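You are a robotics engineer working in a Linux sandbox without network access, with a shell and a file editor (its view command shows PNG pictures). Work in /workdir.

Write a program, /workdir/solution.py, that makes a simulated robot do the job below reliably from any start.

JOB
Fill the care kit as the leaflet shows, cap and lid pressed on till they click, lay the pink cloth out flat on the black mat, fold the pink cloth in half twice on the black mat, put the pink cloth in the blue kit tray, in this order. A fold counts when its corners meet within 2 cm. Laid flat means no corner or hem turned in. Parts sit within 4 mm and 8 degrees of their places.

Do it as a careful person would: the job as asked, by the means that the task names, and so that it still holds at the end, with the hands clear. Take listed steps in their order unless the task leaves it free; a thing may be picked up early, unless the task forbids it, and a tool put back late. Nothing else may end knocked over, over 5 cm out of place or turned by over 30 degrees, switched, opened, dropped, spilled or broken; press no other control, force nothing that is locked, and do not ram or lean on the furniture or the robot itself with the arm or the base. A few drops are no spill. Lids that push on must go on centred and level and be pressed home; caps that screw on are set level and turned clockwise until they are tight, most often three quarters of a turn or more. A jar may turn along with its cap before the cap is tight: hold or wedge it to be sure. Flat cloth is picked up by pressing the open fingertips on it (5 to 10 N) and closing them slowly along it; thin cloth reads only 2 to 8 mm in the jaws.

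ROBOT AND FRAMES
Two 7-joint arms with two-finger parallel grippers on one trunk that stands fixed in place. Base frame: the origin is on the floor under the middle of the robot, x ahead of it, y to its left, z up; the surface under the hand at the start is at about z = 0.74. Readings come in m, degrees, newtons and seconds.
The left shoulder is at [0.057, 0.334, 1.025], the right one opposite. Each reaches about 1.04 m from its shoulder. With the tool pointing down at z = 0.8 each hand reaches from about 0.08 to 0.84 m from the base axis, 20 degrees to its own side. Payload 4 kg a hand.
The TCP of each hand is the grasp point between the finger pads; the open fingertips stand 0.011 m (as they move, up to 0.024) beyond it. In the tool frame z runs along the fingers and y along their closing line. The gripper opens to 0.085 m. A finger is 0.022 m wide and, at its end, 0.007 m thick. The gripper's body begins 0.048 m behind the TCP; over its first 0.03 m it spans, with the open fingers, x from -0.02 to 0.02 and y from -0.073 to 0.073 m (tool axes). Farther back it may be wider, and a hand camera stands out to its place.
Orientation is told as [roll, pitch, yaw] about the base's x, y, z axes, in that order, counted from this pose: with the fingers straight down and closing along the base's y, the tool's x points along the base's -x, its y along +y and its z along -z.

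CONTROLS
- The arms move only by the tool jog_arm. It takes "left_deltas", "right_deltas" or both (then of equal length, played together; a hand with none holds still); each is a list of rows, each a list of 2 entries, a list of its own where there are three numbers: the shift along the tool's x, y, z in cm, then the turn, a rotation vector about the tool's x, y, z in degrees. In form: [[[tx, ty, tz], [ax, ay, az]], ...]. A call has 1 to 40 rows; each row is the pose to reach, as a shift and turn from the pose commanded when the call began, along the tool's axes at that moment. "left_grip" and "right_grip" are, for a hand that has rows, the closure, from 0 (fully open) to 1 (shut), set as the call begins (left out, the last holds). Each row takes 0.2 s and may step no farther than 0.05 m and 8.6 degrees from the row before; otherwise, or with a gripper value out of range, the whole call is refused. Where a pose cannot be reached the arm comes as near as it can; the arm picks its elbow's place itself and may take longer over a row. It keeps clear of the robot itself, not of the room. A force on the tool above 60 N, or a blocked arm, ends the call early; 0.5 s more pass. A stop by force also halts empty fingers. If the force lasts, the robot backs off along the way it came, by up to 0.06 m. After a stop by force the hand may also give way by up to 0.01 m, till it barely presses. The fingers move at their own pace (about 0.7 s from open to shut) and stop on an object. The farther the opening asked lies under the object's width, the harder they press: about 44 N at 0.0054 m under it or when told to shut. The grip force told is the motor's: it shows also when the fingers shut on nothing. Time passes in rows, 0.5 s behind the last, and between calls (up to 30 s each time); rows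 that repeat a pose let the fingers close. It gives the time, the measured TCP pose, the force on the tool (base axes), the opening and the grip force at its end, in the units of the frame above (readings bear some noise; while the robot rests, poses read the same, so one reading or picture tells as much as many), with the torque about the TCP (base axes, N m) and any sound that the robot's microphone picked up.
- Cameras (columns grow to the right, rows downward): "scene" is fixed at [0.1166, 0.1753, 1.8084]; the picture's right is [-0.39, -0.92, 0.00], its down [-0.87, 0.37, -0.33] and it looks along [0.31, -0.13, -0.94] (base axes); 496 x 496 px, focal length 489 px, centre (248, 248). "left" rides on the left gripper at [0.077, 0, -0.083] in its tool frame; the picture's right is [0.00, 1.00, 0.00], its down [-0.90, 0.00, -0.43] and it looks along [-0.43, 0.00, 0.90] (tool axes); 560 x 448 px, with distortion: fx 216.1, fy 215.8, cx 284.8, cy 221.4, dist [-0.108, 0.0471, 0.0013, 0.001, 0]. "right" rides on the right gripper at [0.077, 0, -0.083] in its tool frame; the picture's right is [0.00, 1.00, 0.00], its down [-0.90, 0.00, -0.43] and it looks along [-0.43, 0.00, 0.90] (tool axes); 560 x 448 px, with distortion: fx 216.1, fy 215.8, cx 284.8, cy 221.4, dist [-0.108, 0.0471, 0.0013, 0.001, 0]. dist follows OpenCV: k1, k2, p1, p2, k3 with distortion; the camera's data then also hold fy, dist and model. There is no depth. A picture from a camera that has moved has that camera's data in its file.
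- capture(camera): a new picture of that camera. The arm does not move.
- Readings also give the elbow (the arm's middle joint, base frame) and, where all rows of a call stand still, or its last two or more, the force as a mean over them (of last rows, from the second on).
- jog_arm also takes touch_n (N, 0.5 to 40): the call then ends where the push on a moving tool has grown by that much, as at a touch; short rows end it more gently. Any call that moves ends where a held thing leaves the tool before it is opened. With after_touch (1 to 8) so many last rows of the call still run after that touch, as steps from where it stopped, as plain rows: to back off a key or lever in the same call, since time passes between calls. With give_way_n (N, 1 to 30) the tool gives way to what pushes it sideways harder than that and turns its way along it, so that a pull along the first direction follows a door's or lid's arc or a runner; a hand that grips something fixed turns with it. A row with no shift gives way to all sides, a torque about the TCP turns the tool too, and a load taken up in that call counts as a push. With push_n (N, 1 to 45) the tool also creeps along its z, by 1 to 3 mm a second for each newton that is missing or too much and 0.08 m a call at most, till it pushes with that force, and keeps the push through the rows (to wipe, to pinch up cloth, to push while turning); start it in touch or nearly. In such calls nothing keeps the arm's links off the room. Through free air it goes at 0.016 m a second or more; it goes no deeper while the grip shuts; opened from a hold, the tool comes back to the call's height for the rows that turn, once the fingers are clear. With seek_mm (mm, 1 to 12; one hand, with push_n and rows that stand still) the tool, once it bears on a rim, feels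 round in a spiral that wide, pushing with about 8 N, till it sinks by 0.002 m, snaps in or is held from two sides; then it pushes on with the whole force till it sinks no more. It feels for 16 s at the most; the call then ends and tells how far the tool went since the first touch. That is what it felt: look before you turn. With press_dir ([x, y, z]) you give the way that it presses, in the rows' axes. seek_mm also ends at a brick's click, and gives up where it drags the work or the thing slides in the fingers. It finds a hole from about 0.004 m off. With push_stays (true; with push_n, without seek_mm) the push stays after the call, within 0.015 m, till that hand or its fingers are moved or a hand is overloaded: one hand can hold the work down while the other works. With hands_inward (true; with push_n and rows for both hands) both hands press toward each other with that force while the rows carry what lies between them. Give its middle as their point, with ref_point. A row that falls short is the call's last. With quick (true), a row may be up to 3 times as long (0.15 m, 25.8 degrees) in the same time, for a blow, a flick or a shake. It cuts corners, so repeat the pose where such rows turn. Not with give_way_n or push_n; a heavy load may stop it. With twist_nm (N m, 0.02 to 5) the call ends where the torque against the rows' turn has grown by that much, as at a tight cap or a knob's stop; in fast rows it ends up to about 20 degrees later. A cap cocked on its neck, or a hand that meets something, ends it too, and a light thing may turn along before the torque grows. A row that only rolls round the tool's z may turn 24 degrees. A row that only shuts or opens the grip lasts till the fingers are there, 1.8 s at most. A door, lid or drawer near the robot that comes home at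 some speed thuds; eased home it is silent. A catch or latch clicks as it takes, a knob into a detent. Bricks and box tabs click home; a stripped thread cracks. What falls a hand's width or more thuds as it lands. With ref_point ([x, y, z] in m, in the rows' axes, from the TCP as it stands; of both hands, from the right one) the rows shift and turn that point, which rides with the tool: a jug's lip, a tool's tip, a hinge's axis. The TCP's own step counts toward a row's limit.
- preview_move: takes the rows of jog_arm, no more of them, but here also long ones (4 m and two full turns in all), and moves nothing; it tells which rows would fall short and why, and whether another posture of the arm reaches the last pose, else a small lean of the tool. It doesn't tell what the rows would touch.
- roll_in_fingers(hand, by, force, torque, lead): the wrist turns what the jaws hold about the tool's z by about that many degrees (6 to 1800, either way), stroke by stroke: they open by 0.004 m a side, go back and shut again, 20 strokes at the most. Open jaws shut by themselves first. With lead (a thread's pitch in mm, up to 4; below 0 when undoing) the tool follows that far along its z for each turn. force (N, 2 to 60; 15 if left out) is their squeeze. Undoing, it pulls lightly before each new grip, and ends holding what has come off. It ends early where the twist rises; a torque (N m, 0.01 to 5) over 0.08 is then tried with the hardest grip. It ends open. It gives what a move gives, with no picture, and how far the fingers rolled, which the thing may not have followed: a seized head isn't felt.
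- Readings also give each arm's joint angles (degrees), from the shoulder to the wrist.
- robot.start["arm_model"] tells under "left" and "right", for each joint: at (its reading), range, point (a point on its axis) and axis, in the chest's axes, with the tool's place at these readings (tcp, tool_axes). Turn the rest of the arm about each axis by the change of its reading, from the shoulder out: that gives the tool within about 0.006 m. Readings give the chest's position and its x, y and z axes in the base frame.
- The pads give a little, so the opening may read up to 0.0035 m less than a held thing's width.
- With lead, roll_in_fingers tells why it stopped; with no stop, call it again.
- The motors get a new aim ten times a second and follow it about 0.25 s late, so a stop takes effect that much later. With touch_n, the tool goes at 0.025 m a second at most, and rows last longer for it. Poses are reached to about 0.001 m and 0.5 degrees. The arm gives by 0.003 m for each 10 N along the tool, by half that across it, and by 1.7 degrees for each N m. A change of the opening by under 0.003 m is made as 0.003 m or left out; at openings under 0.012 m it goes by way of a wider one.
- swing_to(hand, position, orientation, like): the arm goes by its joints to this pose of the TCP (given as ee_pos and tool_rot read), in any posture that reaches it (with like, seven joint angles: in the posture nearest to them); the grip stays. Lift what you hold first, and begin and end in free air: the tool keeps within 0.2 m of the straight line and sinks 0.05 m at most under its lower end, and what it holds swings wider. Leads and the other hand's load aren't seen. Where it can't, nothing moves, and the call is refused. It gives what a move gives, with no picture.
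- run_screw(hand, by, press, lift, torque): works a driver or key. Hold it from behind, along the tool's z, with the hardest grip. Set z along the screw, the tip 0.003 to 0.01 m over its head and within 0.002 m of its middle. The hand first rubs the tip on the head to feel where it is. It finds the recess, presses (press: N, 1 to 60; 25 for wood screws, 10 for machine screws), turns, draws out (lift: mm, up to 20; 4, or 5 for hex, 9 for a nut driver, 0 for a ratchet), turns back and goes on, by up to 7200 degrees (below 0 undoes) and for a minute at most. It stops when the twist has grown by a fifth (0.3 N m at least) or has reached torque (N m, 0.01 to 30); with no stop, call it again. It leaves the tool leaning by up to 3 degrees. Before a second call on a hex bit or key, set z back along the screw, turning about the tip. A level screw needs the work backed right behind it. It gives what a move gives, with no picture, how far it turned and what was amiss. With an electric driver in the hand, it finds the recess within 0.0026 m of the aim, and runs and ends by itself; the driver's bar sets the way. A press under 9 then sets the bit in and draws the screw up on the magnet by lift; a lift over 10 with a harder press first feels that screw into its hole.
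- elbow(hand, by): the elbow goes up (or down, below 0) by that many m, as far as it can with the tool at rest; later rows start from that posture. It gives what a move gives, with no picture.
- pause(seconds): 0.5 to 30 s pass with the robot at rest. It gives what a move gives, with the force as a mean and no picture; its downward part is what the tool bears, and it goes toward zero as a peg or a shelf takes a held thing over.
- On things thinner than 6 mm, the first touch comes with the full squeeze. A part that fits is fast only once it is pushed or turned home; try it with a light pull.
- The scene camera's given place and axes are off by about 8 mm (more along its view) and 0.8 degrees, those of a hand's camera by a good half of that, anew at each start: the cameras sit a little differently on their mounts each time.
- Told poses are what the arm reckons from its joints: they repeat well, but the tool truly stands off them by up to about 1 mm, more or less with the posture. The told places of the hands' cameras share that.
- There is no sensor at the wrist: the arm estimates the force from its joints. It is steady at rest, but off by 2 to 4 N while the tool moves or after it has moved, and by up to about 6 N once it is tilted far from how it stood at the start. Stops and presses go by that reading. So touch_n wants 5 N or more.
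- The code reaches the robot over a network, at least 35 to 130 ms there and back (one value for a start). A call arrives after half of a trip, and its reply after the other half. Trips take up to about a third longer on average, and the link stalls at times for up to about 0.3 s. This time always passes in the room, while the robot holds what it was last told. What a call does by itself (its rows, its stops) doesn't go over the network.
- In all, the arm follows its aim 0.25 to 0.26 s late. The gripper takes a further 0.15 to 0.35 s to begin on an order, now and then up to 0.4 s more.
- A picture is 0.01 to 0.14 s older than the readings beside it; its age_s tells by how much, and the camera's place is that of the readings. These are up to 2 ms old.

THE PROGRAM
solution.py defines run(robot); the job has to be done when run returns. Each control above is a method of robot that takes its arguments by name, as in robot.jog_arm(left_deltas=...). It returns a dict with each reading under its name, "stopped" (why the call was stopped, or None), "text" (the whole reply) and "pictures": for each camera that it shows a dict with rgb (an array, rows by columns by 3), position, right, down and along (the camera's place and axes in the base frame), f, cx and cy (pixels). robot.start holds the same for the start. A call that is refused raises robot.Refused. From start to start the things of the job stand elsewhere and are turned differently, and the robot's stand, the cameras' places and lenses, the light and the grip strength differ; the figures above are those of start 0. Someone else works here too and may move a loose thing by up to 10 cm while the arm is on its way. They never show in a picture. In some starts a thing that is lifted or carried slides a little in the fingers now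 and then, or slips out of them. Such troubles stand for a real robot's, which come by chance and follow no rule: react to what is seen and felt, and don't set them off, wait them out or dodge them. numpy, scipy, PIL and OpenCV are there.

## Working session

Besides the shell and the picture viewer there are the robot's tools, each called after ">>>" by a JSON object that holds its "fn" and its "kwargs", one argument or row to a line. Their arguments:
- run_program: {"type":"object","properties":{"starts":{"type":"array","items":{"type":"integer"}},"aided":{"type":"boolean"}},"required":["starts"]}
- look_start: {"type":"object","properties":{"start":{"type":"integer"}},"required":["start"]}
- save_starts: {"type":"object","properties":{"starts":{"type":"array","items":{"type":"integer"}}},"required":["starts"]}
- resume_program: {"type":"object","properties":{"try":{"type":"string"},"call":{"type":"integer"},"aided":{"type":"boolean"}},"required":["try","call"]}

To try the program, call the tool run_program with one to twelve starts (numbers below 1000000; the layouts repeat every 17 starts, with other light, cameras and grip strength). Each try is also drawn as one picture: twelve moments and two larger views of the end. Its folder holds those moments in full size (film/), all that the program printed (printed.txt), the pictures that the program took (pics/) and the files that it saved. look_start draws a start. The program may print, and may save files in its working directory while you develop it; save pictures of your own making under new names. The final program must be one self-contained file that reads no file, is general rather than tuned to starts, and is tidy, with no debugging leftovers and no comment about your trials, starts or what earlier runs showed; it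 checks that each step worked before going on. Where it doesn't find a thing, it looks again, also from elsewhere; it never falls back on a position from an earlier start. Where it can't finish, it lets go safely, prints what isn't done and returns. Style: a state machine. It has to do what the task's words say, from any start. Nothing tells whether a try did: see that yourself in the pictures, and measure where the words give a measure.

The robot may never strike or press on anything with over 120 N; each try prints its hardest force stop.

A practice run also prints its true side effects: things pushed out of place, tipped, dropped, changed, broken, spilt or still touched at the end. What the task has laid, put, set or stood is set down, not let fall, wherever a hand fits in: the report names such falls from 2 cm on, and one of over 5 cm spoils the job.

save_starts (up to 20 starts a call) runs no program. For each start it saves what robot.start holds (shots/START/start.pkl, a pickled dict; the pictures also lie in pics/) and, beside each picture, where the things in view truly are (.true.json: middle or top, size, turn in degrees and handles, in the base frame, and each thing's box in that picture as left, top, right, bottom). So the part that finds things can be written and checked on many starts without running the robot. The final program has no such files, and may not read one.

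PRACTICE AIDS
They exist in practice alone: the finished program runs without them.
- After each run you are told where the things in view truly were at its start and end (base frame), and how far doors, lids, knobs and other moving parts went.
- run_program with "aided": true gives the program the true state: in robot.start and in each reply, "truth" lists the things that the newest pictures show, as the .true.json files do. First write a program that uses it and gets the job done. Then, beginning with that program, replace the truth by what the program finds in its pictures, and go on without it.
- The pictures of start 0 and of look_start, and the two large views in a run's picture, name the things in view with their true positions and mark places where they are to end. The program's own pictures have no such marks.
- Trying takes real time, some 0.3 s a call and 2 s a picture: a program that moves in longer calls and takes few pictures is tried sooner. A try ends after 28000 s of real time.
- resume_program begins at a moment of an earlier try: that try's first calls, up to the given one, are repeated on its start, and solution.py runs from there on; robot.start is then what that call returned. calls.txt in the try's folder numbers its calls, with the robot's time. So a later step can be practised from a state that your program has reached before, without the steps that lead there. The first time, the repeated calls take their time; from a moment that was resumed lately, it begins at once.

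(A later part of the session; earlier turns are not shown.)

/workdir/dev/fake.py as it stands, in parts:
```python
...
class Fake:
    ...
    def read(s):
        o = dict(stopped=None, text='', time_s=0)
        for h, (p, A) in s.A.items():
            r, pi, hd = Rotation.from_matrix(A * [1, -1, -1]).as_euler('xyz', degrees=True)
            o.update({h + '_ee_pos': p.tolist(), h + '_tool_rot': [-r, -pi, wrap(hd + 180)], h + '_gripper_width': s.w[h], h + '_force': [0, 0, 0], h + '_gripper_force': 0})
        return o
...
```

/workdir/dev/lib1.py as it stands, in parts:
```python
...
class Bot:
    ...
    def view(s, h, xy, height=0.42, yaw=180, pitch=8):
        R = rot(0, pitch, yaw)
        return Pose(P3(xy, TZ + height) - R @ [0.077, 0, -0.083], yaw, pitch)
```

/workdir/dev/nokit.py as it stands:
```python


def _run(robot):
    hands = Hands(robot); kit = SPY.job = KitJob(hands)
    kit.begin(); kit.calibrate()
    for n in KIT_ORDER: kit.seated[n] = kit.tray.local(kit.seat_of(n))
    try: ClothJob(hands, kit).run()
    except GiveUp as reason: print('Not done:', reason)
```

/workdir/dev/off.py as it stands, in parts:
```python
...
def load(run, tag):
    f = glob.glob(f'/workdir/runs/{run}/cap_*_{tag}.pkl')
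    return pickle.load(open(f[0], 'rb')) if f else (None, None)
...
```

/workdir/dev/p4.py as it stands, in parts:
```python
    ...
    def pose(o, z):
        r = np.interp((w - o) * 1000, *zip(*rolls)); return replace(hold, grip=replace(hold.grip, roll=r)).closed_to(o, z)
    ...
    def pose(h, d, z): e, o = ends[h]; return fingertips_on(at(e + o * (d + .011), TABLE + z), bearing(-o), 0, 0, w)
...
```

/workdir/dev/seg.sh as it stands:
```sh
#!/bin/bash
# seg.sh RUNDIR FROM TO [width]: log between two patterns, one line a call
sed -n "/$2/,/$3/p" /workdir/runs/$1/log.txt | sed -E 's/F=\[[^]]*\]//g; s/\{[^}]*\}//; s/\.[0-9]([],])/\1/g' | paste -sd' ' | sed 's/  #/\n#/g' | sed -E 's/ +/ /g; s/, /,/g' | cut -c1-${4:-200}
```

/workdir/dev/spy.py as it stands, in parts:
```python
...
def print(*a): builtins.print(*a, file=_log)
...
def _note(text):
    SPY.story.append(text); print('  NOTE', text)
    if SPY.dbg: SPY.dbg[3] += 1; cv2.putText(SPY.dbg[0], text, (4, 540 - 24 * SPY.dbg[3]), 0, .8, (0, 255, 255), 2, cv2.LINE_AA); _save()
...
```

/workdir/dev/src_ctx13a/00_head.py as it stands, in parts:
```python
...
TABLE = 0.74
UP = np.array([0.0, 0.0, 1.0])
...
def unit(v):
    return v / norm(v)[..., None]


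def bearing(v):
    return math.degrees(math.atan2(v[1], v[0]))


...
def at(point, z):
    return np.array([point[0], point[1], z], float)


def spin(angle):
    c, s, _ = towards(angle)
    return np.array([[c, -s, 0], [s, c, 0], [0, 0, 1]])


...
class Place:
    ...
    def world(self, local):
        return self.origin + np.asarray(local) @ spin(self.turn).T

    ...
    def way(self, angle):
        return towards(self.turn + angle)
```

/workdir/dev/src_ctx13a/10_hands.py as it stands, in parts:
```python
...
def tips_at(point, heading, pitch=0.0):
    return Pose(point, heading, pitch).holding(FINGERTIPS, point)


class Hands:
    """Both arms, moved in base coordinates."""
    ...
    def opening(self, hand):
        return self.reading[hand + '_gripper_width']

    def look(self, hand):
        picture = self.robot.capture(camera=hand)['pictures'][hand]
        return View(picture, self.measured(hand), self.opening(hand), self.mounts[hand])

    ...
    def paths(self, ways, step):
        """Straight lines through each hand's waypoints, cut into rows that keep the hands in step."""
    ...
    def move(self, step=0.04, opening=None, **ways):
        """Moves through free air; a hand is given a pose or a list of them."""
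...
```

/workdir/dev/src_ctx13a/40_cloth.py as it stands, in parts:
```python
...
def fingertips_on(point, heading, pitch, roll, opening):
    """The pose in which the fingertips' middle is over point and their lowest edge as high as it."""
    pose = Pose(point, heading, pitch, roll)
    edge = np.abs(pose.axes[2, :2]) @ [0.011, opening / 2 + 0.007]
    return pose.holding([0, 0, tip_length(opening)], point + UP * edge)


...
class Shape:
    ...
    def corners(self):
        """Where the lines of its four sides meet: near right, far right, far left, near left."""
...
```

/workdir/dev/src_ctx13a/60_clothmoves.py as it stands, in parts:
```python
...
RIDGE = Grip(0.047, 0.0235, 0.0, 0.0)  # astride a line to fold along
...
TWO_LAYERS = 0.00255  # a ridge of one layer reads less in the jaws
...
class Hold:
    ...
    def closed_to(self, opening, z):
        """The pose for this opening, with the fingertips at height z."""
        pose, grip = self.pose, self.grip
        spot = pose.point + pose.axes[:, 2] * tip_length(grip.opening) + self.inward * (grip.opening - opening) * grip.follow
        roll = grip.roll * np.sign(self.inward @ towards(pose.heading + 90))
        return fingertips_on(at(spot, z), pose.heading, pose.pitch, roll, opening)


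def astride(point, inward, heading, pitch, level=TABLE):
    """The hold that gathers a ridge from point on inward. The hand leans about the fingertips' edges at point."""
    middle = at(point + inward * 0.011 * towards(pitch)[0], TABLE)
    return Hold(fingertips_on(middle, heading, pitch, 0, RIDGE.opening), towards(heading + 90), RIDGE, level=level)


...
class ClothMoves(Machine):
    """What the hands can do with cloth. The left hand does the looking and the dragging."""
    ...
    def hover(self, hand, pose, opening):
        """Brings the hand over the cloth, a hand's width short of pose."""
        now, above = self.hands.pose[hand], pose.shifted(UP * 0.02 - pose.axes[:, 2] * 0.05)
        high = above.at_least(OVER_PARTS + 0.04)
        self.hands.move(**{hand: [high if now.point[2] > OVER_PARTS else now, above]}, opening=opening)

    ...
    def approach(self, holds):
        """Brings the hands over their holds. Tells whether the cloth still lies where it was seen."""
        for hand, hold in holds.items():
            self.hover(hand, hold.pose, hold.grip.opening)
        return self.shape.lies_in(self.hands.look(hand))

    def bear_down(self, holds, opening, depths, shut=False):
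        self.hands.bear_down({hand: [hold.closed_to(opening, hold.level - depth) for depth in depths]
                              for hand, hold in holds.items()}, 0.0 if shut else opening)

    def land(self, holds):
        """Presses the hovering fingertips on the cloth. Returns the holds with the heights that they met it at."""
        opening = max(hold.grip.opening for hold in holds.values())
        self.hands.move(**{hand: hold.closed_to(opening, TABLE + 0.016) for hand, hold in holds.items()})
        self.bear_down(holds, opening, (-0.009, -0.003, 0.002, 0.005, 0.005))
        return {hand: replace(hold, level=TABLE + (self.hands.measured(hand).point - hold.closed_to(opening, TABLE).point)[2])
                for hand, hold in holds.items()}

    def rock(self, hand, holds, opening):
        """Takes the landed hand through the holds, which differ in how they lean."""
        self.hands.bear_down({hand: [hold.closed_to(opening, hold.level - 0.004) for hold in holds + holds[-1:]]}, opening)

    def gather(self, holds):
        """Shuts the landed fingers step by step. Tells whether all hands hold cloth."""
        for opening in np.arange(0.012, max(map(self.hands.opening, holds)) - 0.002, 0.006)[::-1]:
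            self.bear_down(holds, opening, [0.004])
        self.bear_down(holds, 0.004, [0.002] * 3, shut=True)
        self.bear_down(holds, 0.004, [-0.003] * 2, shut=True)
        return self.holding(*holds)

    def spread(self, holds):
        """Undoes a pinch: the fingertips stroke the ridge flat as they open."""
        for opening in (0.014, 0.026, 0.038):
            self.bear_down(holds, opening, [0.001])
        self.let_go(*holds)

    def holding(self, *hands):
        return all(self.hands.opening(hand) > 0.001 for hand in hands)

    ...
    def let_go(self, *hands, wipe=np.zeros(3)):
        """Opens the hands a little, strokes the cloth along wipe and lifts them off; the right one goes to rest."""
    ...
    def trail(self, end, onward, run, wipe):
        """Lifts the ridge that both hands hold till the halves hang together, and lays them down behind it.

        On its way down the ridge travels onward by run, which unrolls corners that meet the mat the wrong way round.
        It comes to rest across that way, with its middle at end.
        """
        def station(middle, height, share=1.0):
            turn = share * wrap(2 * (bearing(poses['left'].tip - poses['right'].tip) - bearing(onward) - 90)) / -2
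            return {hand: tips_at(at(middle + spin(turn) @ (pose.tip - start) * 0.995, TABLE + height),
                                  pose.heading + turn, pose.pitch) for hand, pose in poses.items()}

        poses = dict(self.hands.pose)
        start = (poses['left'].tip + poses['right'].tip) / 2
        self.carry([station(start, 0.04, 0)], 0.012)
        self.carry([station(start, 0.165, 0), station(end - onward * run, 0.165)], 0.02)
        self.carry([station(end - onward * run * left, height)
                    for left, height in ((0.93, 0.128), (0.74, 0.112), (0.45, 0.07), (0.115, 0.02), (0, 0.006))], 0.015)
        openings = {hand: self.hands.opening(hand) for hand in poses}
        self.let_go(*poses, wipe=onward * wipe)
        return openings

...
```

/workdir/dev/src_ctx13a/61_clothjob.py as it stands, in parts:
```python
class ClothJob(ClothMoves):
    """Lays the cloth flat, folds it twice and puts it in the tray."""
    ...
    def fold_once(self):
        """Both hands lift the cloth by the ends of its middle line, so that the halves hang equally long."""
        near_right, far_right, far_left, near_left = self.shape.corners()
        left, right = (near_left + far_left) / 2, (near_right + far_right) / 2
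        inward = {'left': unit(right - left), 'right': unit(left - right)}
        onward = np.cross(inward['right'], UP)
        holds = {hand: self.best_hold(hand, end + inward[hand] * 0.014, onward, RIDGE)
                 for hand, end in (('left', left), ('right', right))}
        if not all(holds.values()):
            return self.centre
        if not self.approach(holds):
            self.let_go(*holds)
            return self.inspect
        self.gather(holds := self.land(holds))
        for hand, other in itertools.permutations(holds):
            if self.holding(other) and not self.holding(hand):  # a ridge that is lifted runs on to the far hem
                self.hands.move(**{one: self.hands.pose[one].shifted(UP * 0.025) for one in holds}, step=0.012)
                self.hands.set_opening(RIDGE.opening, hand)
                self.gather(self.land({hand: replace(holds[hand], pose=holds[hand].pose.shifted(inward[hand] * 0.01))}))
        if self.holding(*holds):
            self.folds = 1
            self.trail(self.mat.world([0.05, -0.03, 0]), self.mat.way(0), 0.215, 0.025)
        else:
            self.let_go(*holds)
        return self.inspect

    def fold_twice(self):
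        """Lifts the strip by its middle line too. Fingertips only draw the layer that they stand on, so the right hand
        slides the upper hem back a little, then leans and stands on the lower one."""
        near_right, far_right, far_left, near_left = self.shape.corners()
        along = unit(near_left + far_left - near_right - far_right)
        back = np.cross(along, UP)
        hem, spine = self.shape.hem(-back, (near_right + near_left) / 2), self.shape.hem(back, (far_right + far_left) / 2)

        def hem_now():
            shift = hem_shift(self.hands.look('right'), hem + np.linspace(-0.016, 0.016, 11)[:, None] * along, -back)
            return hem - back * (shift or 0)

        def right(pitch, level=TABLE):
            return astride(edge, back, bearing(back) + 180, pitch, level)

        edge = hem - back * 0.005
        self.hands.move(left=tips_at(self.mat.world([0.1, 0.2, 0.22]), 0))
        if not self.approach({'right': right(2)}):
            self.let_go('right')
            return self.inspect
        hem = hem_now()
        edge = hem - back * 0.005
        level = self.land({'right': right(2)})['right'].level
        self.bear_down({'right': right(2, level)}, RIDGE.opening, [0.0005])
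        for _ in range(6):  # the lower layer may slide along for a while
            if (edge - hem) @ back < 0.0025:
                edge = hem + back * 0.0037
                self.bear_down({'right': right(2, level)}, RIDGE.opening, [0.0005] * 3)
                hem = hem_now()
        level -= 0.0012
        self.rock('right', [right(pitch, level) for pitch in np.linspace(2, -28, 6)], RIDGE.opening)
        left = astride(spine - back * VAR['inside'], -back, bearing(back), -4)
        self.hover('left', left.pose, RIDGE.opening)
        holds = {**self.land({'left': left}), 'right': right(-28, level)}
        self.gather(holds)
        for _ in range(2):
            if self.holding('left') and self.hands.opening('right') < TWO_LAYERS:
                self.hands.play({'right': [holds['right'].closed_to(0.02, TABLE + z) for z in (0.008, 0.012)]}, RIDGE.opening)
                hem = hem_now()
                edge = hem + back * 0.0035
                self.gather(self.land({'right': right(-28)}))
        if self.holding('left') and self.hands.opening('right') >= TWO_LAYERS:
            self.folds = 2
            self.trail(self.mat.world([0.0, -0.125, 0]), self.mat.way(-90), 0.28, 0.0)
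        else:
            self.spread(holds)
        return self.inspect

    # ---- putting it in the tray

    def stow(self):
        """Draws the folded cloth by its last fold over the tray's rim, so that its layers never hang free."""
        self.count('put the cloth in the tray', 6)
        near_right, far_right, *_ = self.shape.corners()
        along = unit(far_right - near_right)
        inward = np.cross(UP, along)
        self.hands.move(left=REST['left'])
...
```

```bash
cd /workdir && for d in runs/082_*; do echo $(basename $d) $(sed '/STATE fold_once/q' $d/log.txt | grep -E '^    open|is_flat' | sed -E 's/ +open //; s/ +is_flat \((np\.)?(True|False)_?, ([0-9]+),.*/(\3)/' | tail -14 | tr '\n' ' ' | cut -c1-330); done; python3 - <<'E'
import json,glob
f=sorted(glob.glob('/workdir/shots/0/**/*.true.json',recursive=True))[0]
j=json.load(open(f))
for t in (j if isinstance(j,list) else j.get('things',j)):
    if 'cloth' in t['name'] or 'mat' in t['name']: print(t)
E
dev/seg.sh 082_start40 "STATE fold_twice" "STATE inspect" 170 | head -40
```

```text
082_start34 (112) 0.75 (90) 0.74 (84) 0.82 (105) (38) 0.99 (8) 0.96 (9) 1.0 (5)
082_start35 0.77 (104) 0.92 (69) 0.99 (11) 0.98 (9) 0.98 (11) 1.0 (23) 0.98 (8)
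082_start36 0.96 (47) 0.96 (43) 0.97 (13) 0.99 (13) 0.99 (13) 0.99 (7) 1.0 (4)
082_start37 (61) 0.86 (47) 0.85 (60) 0.89 (68) (22) 0.97 (11) 0.96 (11) 0.96 (9)
082_start38 1.0 (26) 0.99 (25) 0.99 (26) 1.0 (25) 0.99 (30) 1.0 (26) 1.0 (25)
082_start39 0.91 (77) 0.89 (65) 0.96 (33) 0.97 (11) 0.99 (11) 0.98 (11) 0.99 (6)
082_start40 0.32 (193) 0.82 (107) 0.98 (14) 0.99 (16) 1.0 (12) 0.98 (8) 1.0 (4)
082_start42 0.98 (26) 0.99 (27) 0.99 (18) 0.99 (12) 1.0 (13) 0.99 (16) 1.0 (12)
082_start44 0.27 (215) 0.81 (100) (15) 0.96 (13) 0.96 (15) 1.0 (4) 0.99 (9)
082_start45 (85) 0.86 (86) 0.93 (69) 0.92 (73) 0.94 (62) 0.92 (70) (14) 0.99 (7)
082_start47 0.3 (173) 0.72 (95) 0.91 (51) 0.94 (35) 0.93 (22) 1.0 (6) 1.0 (3)
082_start49 0.31 (172) 0.76 (112) 0.83 (61) 0.87 (77) 1.0 (6) 1.0 (6) 0.97 (8)
{'name': 'pink cloth', 'centre': [0.764, 0.414, 0.763], 'corners': [[0.674, 0.367, 0.748], [0.812, 0.325, 0.758], [0.853, 0.372, 0.746], [0.69, 0.477, 0.749]], 'top_z': 0.808, 'own_corners': [[0.812, 0.325, 0.758], [0.776, 0.428, 0.74], [0.773, 0.481, 0.758], [0.72, 0.356, 0.741]], 'lies_open': 0.22, 'box': [312, 251, 377, 320]}
{'name': 'black mat', 'top': [0.482, 0.28, 0.74], 'size': [0.44, 0.39], 'yaw': -90.0}
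STATE fold_twice t=209.5 wall=443 
#96 t=213.2 l [682,430,983] [0,0,-180] w=84.8/0.1 cloth [[-81,-179,1],[-79,116,1],[-80,119,1],[-81,-179,2]] 0.52 
#97 t=219.1 r [509,200,832] [0,2,-0] w=47.3/0.1 cloth [[-81,-179,1],[-79,116,1],[-80,119,1],[-81,-179,2]] 0.52 
#98 capture right lies_in True 
#99 capture right hem_shift -0.6 
#100 t=221.0 r [508,200,778] [-0,2,-0] w=47.3/0.1 cloth [[-81,-179,1],[-79,116,1],[-80,119,1],[-81,-179,2]] 0.52 
#101 t=222.6 r [508,201,763] [0,1,-0] w=47.6/1.4 cloth [[-81,-179,1],[-79,116,1],[-80,119,1],[-81,-179,2]] 0.52 
#102 t=223.4 r [508,200,763] [0,1,-0] w=47.3/0.0 cloth [[-81,-179,1],[-79,116,1],[-80,119,1],[-81,-179,2]] 0.52 
#103 t=224.6 r [516,200,764] [0,1,-0] w=47.3/0.4 cloth [[-81,-179,1],[-79,116,1],[-79,117,1],[-81,-177,2]] 0.52 
#104 capture right hem_shift -0.4 
#105 t=226.9 r [505,201,764] [0,-28,-0] w=47.6/0.8 cloth [[-81,-179,1],[-79,116,1],[-78,117,1],[-81,-176,2]] 0.52 
#106 capture right 
#107 t=229.8 l [633,200,832] [0,-3,179] w=46.7/0.1 cloth [[-81,-179,1],[-79,116,1],[-78,117,1],[-81,-176,2]] 0.52 
#108 t=231.0 l [630,200,778] [0,-3,179] w=46.7/0.1 cloth [[-81,-179,1],[-79,116,1],[-78,117,1],[-81,-176,2]] 0.52 
#109 t=232.7 l [630,200,762] [-0,-3,179] w=47.6/1.6 cloth [[-81,-179,1],[-79,116,1],[-78,117,1],[-81,-176,2]] 0.53 
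#110 t=234.0 l [631,199,763] [0,-3,179] w=42.3/1.7 r [504,199,764] [0,-28,-0] w=42.0/0.6 cloth [[-81,-178,1],[-79,114,1],[-76,114,2],[-80,-176,2]] 0.51 
#111 t=235.8 l [631,198,764] [0,-3,179] w=36.4/1.4 r [505,199,765] [-0,-28,-0] w=35.2/1.2 cloth [[-80,-178,1],[-80,110,1],[-77,110,2],[-80,-174,2]] 0.5 
#112 t=237.0 l [631,198,765] [0,-3,179] w=29.2/1.5 r [504,199,766] [0,-28,-0] w=29.9/1.5 cloth [[-80,-176,1],[-80,109,1],[-76,108,2],[-78,-171,2]] 0.5 
#113 t=238.7 l [631,198,765] [0,-3,179] w=24.0/2.1 r [504,199,766] [0,-28,-0] w=24.0/1.2 cloth [[-80,-174,1],[-79,106,1],[-76,106,2],[-76,-168,2]] 0.49 
#114 t=240.3 l [631,199,765] [0,-3,179] w=18.9/1.6 r [504,200,766] [0,-28,-0] w=18.4/0.8 cloth [[-85,-166,1],[-81,104,1],[-78,104,2],[-78,-162,2]] 0.48 
#115 t=241.5 l [631,199,765] [0,-3,179] w=11.6/2.3 r [504,202,766] [0,-28,-0] w=10.9/0.8 cloth [[-86,-162,1],[-82,103,1],[-77,103,2],[-77,-158,2]] 0.46 
#116 t=243.3 l [630,200,765] [0,-4,179] w=4.1/27.8 r [504,200,766] [0,-28,-0] w=3.2/11.6 cloth [[-86,-162,1],[-86,95,1],[-82,96,1],[-74,-157,2]] 0.45 
#117 t=244.3 l [629,200,768] [0,-4,179] w=2.7/27.8 r [503,200,768] [-0,-28,-0] w=2.7/11.3 cloth [[-86,-162,1],[-86,94,1],[-81,96,1],[-74,-158,2]] 0.46 gather [('left',[-1
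#118 t=245.9 l [629,200,804] [0,-4,179] w=2.0/27.4 r [503,200,801] [0,-28,-0] w=2.7/11.0 cloth [[-85,-151,1],[-86,88,1],[-81,84,2],[-75,-148,2]] 0.43 
#119 capture right 
#120 t=250.5 l [639,385,929] [0,-4,179] w=2.0/27.9 r [511,380,924] [14,-34,-0] w=2.7/11.4 cloth [[-75,138,29],[-68,151,29],[-61,165,37],[-57,134,37]] 0.12 
#121 capture left 
#122 capture right 
#123 t=257.4 l [641,106,775] [-0,-3,179] w=2.0/28.3 r [513,105,768] [0,-28,-1] w=2.7/27.2 cloth [[-67,4,1],[-69,5,1],[-61,3,3],[-49,0,1]] 0.24 
#124 t=260.3 l [640,106,777] [-0,-3,179] w=29.9/0.1 r [513,105,767] [0,-28,-1] w=29.6/0.2 cloth [[-67,4,1],[-70,6,1],[-61,8,2],[-48,0,1]] 0.25 
#125 t=261.3 l [640,105,768] [0,-3,179] w=29.9/0.2 r [513,105,767] [0,-28,-1] w=29.6/0.1 cloth [[-67,4,1],[-69,7,1],[-60,8,2],[-48,0,1]] 0.25 
#126 t=263.1 l [641,106,830] [-0,-3,179] w=29.9/0.0 r [513,106,822] [0,-28,-1] w=29.6/0.1 cloth [[-67,4,1],[-69,7,1],[-61,8,2],[-48,-1,1]] 0.26 
#127 t=269.3 r [398,-400,1050] [0,20,-160] w=29.6/0.0 cloth [[-67,4,1],[-69,7,1],[-61,8,2],[-48,-1,1]] 0.26 trail STATE inspect t=269.3 wall=703
```

```bash
cd /workdir && python3 - <<'E'
import re
p='src/61_clothjob.py'; s=open(p).read()
a=s.index("    def fold_twice(self):"); b=s.index("    # ---- putting it in the tray")
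s=s[:a]+'''    def fold_twice(self):
        """Lifts the strip by its middle line too. Fingertips only draw the layer that they stand on, so the right hand
        slides the upper hem back a little, leans to stand on the lower one, and draws the upper one taut again."""
        near_right, far_right, far_left, near_left = self.shape.corners()
        along = unit(near_left + far_left - near_right - far_right)
        back = np.cross(along, UP)
        hem, spine = self.shape.hem(-back, (near_right + near_left) / 2), self.shape.hem(back, (far_right + far_left) / 2)

        def hem_now():
            shift = hem_shift(self.hands.look('right'), hem + np.linspace(-0.016, 0.016, 11)[:, None] * along, -back)
            return hem - back * (shift or 0)

        def right(pitch, level=TABLE, inside=0.0):
            return astride(edge + back * inside, back, bearing(back) + 180, pitch, level)

        edge = hem - back * 0.005
        self.hands.move(left=tips_at(self.mat.world([0.1, 0.2, 0.22]), 0))
        if not self.approach({'right': right(2)}):
            self.let_go('right')
            return self.inspect
        hem = hem_now()
        edge = hem - back * 0.005
        level = self.land({'right': right(2)})['right'].level
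        self.bear_down({'right': right(2, level)}, RIDGE.opening, [0.0005])
        for _ in range(6):  # the lower layer may slide along for a while
            if (edge - hem) @ back < 0.0025:
                edge = hem + back * 0.0037
                self.bear_down({'right': right(2, level)}, RIDGE.opening, [0.0005] * 3)
                hem = hem_now()
        level -= 0.0012
        self.rock('right', [right(pitch, level) for pitch in np.linspace(2, -28, 6)], RIDGE.opening)
        left = astride(spine - back * 0.004, -back, bearing(back), -4)
        self.hover('left', left.pose, RIDGE.opening)
        holds = {**self.land({'left': left}), 'right': right(-28, level)}
        self.gather(holds)
        if self.holding('left') and self.hands.opening('right') >= TWO_LAYERS:
            self.tighten(right, level)
        if self.holding('left') and self.hands.opening('right') >= TWO_LAYERS:
            self.folds = 2
            self.trail(self.mat.world([0.0, -0.125, 0.008]), self.mat.way(-90), 0.28, 0.0)
        else:
            self.spread(holds)
        return self.inspect

    def tighten(self, right, level):
        def play(steps, opening, aim):
            self.hands.bear_down({'right': [right(-28, level, inside).closed_to(opening, level + height)
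                                            for inside, height in steps]}, aim)

        w, far, near, depth = VAR['w'], VAR['far'], VAR['near'], VAR['depth']
        play([(0, 0.004)] * 3, w, w)
        play([(far / 2, 0.007), (far, 0.007), (far, 0.002), (far, -depth)] + [(x, -depth) for x in np.linspace(far, near, 4)]
             + [(near, -depth), (near, 0.002), (near, 0.005), (0.001, 0.005), (0.001, 0.004)], w, w)
        play([(0.001, 0.004)] * 4, 0.004, 0.0)

'''+s[b:]
s=s.replace("self.trail(self.mat.world([0.05, -0.03, 0]), self.mat.way(0), 0.215, 0.025)","self.trail(self.mat.world([0.04, -0.048, 0.006]), self.mat.way(0), 0.21, 0.025)")
open(p,'w').write(s)
p='src/60_clothmoves.py'; s=open(p).read()
s=s.replace('''            return {hand: tips_at(at(middle + spin(turn) @ (pose.tip - start) * 0.995, TABLE + height),
                                  pose.heading + turn, pose.pitch) for hand, pose in poses.items()}
''','''            return {hand: fingertips_on(at(middle + spin(turn) @ (pose.tip - start) * 0.995, TABLE + height),
                                        pose.heading + turn, pose.pitch, 0, 0) for hand, pose in poses.items()}
''')
s=s.replace("(0.115, 0.02), (0, 0.006))], 0.015)","(0.115, 0.02), (0, end[2] - TABLE))], 0.015)")
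open(p,'w').write(s)
E
cat > dev/e34.py <<'E'
CAP = 260
VAR = {}
VARS = [dict(w=.022, far=.02, near=.008, depth=.002), dict(w=.03, far=.022, near=.006, depth=.002), dict(w=.015, far=.022, near=.006, depth=.001)]
def shot(job, tag, hand='left'):
    v = job.hands.look(hand); cv2.imwrite(f'x_{SPY.n:03d}_{tag}.png', v.rgb[..., ::-1].astype(np.uint8)); return v
def variant(name='counter'):
    f = '/workdir/dev/' + name; n = int(open(f).read()); open(f, 'w').write(str(n + 1)); return n
_inspect0 = ClothJob.inspect
def _inspect(self):
    global CAP
    folds = self.folds
    if folds: CAP = 480
    state = _inspect0(self)
    if folds == 1 and not VAR:
        n = variant() % len(VARS); VAR.update(VARS[n]); SPY.story.append(f"V{n}")
    if folds and not self.folds: _note('REJECTED'); return self.fold_twice if folds == 1 else None
    return state
ClothJob.inspect = _inspect
_hs = hem_shift
def hem_shift(view, points, outward):
    cv2.imwrite(f'x_{SPY.n:03d}_pulled.png', view.rgb[..., ::-1].astype(np.uint8)); o = _hs(view, points, outward); SPY.story.append('h-' if o is None else f'h{o * 1000:.1f}'); return o
_bd = Hands.bear_down
def _bear(self, paths, opening=None):
    _bd(self, paths, opening)
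    if SPY.state == 'fold_twice' and 'right' in paths and len(paths['right']) == 7: shot(SPY.job, 'w47', 'right')
    if SPY.state == 'fold_twice' and 'right' in paths and len(paths['right']) == 13: shot(SPY.job, 'taut', 'right')
Hands.bear_down = _bear
_ti = ClothJob.tighten
def _tighten(self, *a):
    shot(self, 'shut', 'right'); _ti(self, *a); SPY.story.append(f'R{self.hands.opening("right") * 1000:.1f}')
ClothJob.tighten = _tighten
_carry = ClothMoves.carry
def _carried(self, stations, step):
    _carry(self, stations, step)
    if SPY.state == 'fold_twice' and len(stations) == 1: shot(self, 'lifted', 'right')
    if SPY.state == 'fold_twice' and len(stations) == 2: shot(self, 'hangl', 'left'); shot(self, 'hangr', 'right')
ClothMoves.carry = _carried
_play = Hands.play
def _played(self, paths, opening=None, **k):
    if SPY.state == 'stow' and opening == 0.03: SPY.story.append(f'T{self.opening("right") * 1000:.1f}')
    o = _play(self, paths, opening, **k)
    if SPY.state == 'stow' and opening == 0.0: SPY.story.append(f'F{self.opening("right") * 1000:.1f}')
    return o
Hands.play = _played
E
echo 0 > dev/counter; dev/mk.sh dev/nokit.py dev/e34.py; cat /tmp/t2.py; python3 /tmp/t2.py 2>&1 | tail -8 | cut -c1-200; echo 0 > dev/counter
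```

```text
exec(open('/workdir/dev/fake.py').read())
VAR = dict(inside=.002)
def hem_shift(*a): return 0.
KitJob.find_tray = lambda s: None
for shut in (.0035, .002):
  job = job_at(.582, .28, True); job.hands.robot.shut = shut
  job.shape = rect(job.mat.origin, SIDE, SIDE); job.smooth(); job.fold_once()
  job.shape = rect(job.mat.world([-.04, -.03, 0]), SIDE / 2, SIDE); job.fold_twice()
  job.shape = rect(job.mat.world([.01, -.05, 0]), SIDE / 2, SIDE / 2); job.stow(); print('ok')
                                                                      ~~~~~~~~~~~~~~^^
  File "/workdir/v/built.py", line 1553, in fold_twice
    self.tighten(right, level)
    ~~~~~~~~~~~~^^^^^^^^^^^^^^
  File "/workdir/v/built.py", line 1566, in tighten
    w, far, near, depth = VAR['w'], VAR['far'], VAR['near'], VAR['depth']
                          ~~~^^^^^
KeyError: 'w'
```

```bash
cd /workdir && cat dev/fake.py; sed -i 's/VAR = dict(inside=.002)/VAR = dict(w=.022, far=.02, near=.008, depth=.002)/' /tmp/t2.py; python3 /tmp/t2.py 2>&1 | tail -8 | cut -c1-200
```

```text
"""Dry run of the cloth moves on a robot that just follows."""
exec(open('/workdir/dev/off.py').read())
class Fake:
    class Refused(Exception): pass
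    def __init__(s, quiet=False):
        s.P = {'left': REST['left'], 'right': REST['right']}; s.A = {h: (p.point, p.axes) for h, p in s.P.items()}; s.w = dict(left=.085, right=.085); s.start = s.read(); s.quiet = quiet; s.shut = .0035
        s.pic = pickle.load(open(sorted(glob.glob('/workdir/runs/079_start9/cap_*.pkl'))[-1], 'rb'))[0]
    def read(s):
        o = dict(stopped=None, text='', time_s=0)
        for h, (p, A) in s.A.items():
            r, pi, hd = Rotation.from_matrix(A * [1, -1, -1]).as_euler('xyz', degrees=True)
            o.update({h + '_ee_pos': p.tolist(), h + '_tool_rot': [-r, -pi, wrap(hd + 180)], h + '_gripper_width': s.w[h], h + '_force': [0, 0, 0], h + '_gripper_force': 0})
        return o
    def jog_arm(s, **k):
        t = []
        for h in s.A:
            if h + '_deltas' in k:
                p0, A0 = p, A = s.A[h]; assert 1 <= len(k[h + '_deltas']) <= 40
                for sh, rot in k[h + '_deltas']:
                    q, B = p0 + A0 @ sh / 100, A0 @ Rotation.from_rotvec(rot, degrees=True).as_matrix()
                    assert norm(q - p) <= .05 and Rotation.from_matrix(A.T @ B).magnitude() <= math.radians(8.6), 'row too long'
                    p, A = q, B
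                s.A[h] = p, A
                if h + '_grip' in k: s.w[h] = max(s.shut, .085 * (1 - k[h + '_grip']))
                r, pi, hd = Rotation.from_matrix(A * [1, -1, -1]).as_euler('xyz', degrees=True)
                t.append(f"{h[0]} n{len(k[h + '_deltas'])} tip{np.rint((p + A[:, 2] * tip_length(s.w[h]) - UP * TABLE) * 1000).astype(int).tolist()} {round(hd)},{round(-pi)},{round(r)} w{s.w[h] * 1000:.0f}")
        if not s.quiet: print('  ', ' | '.join(t), {a: b for a, b in k.items() if a in ('touch_n', 'push_n')} or '')
        return s.read()
    def swing_to(s, hand, position, orientation, like):
        p = Pose(np.array(position), orientation[2] + 180, orientation[1], -orientation[0]); s.A[hand] = p.point, p.axes; return s.read()
    def capture(s, camera): return dict(pictures={camera: s.pic})
    def pause(s, seconds): return s.read()
def rect(mid, w, l, turn=0):
    c = np.array([[-w, -l, 0], [w, -l, 0], [w, l, 0], [-w, l, 0], [-w, -l, 0]]) / 2
    return Shape(Place(at(mid, TABLE), turn).world(np.vstack([np.linspace(a, b, int(norm(a - b) * 1000), endpoint=False) for a, b in zip(c, c[1:])])))
def job_at(mx, my, quiet=False):
    hands = Hands(Fake(quiet)); kit = KitJob(hands); kit.tray = Place(np.array([mx - .007, my - .34, TABLE]))
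    for n in KIT_ORDER: kit.seated[n] = kit.tray.local(kit.seat_of(n))
    job = ClothJob(hands, kit); job.mat = Place(np.array([mx, my, TABLE])); job.room = Room(job.mat, [], kit)
    job.room.gaps = np.maximum(mx + 0.18 - square(job.mat.origin + grid(0.6, Room.STEP))[..., 0], 0)
    return job
Shape.lies_in = lambda s, v: True
ok
ok
```

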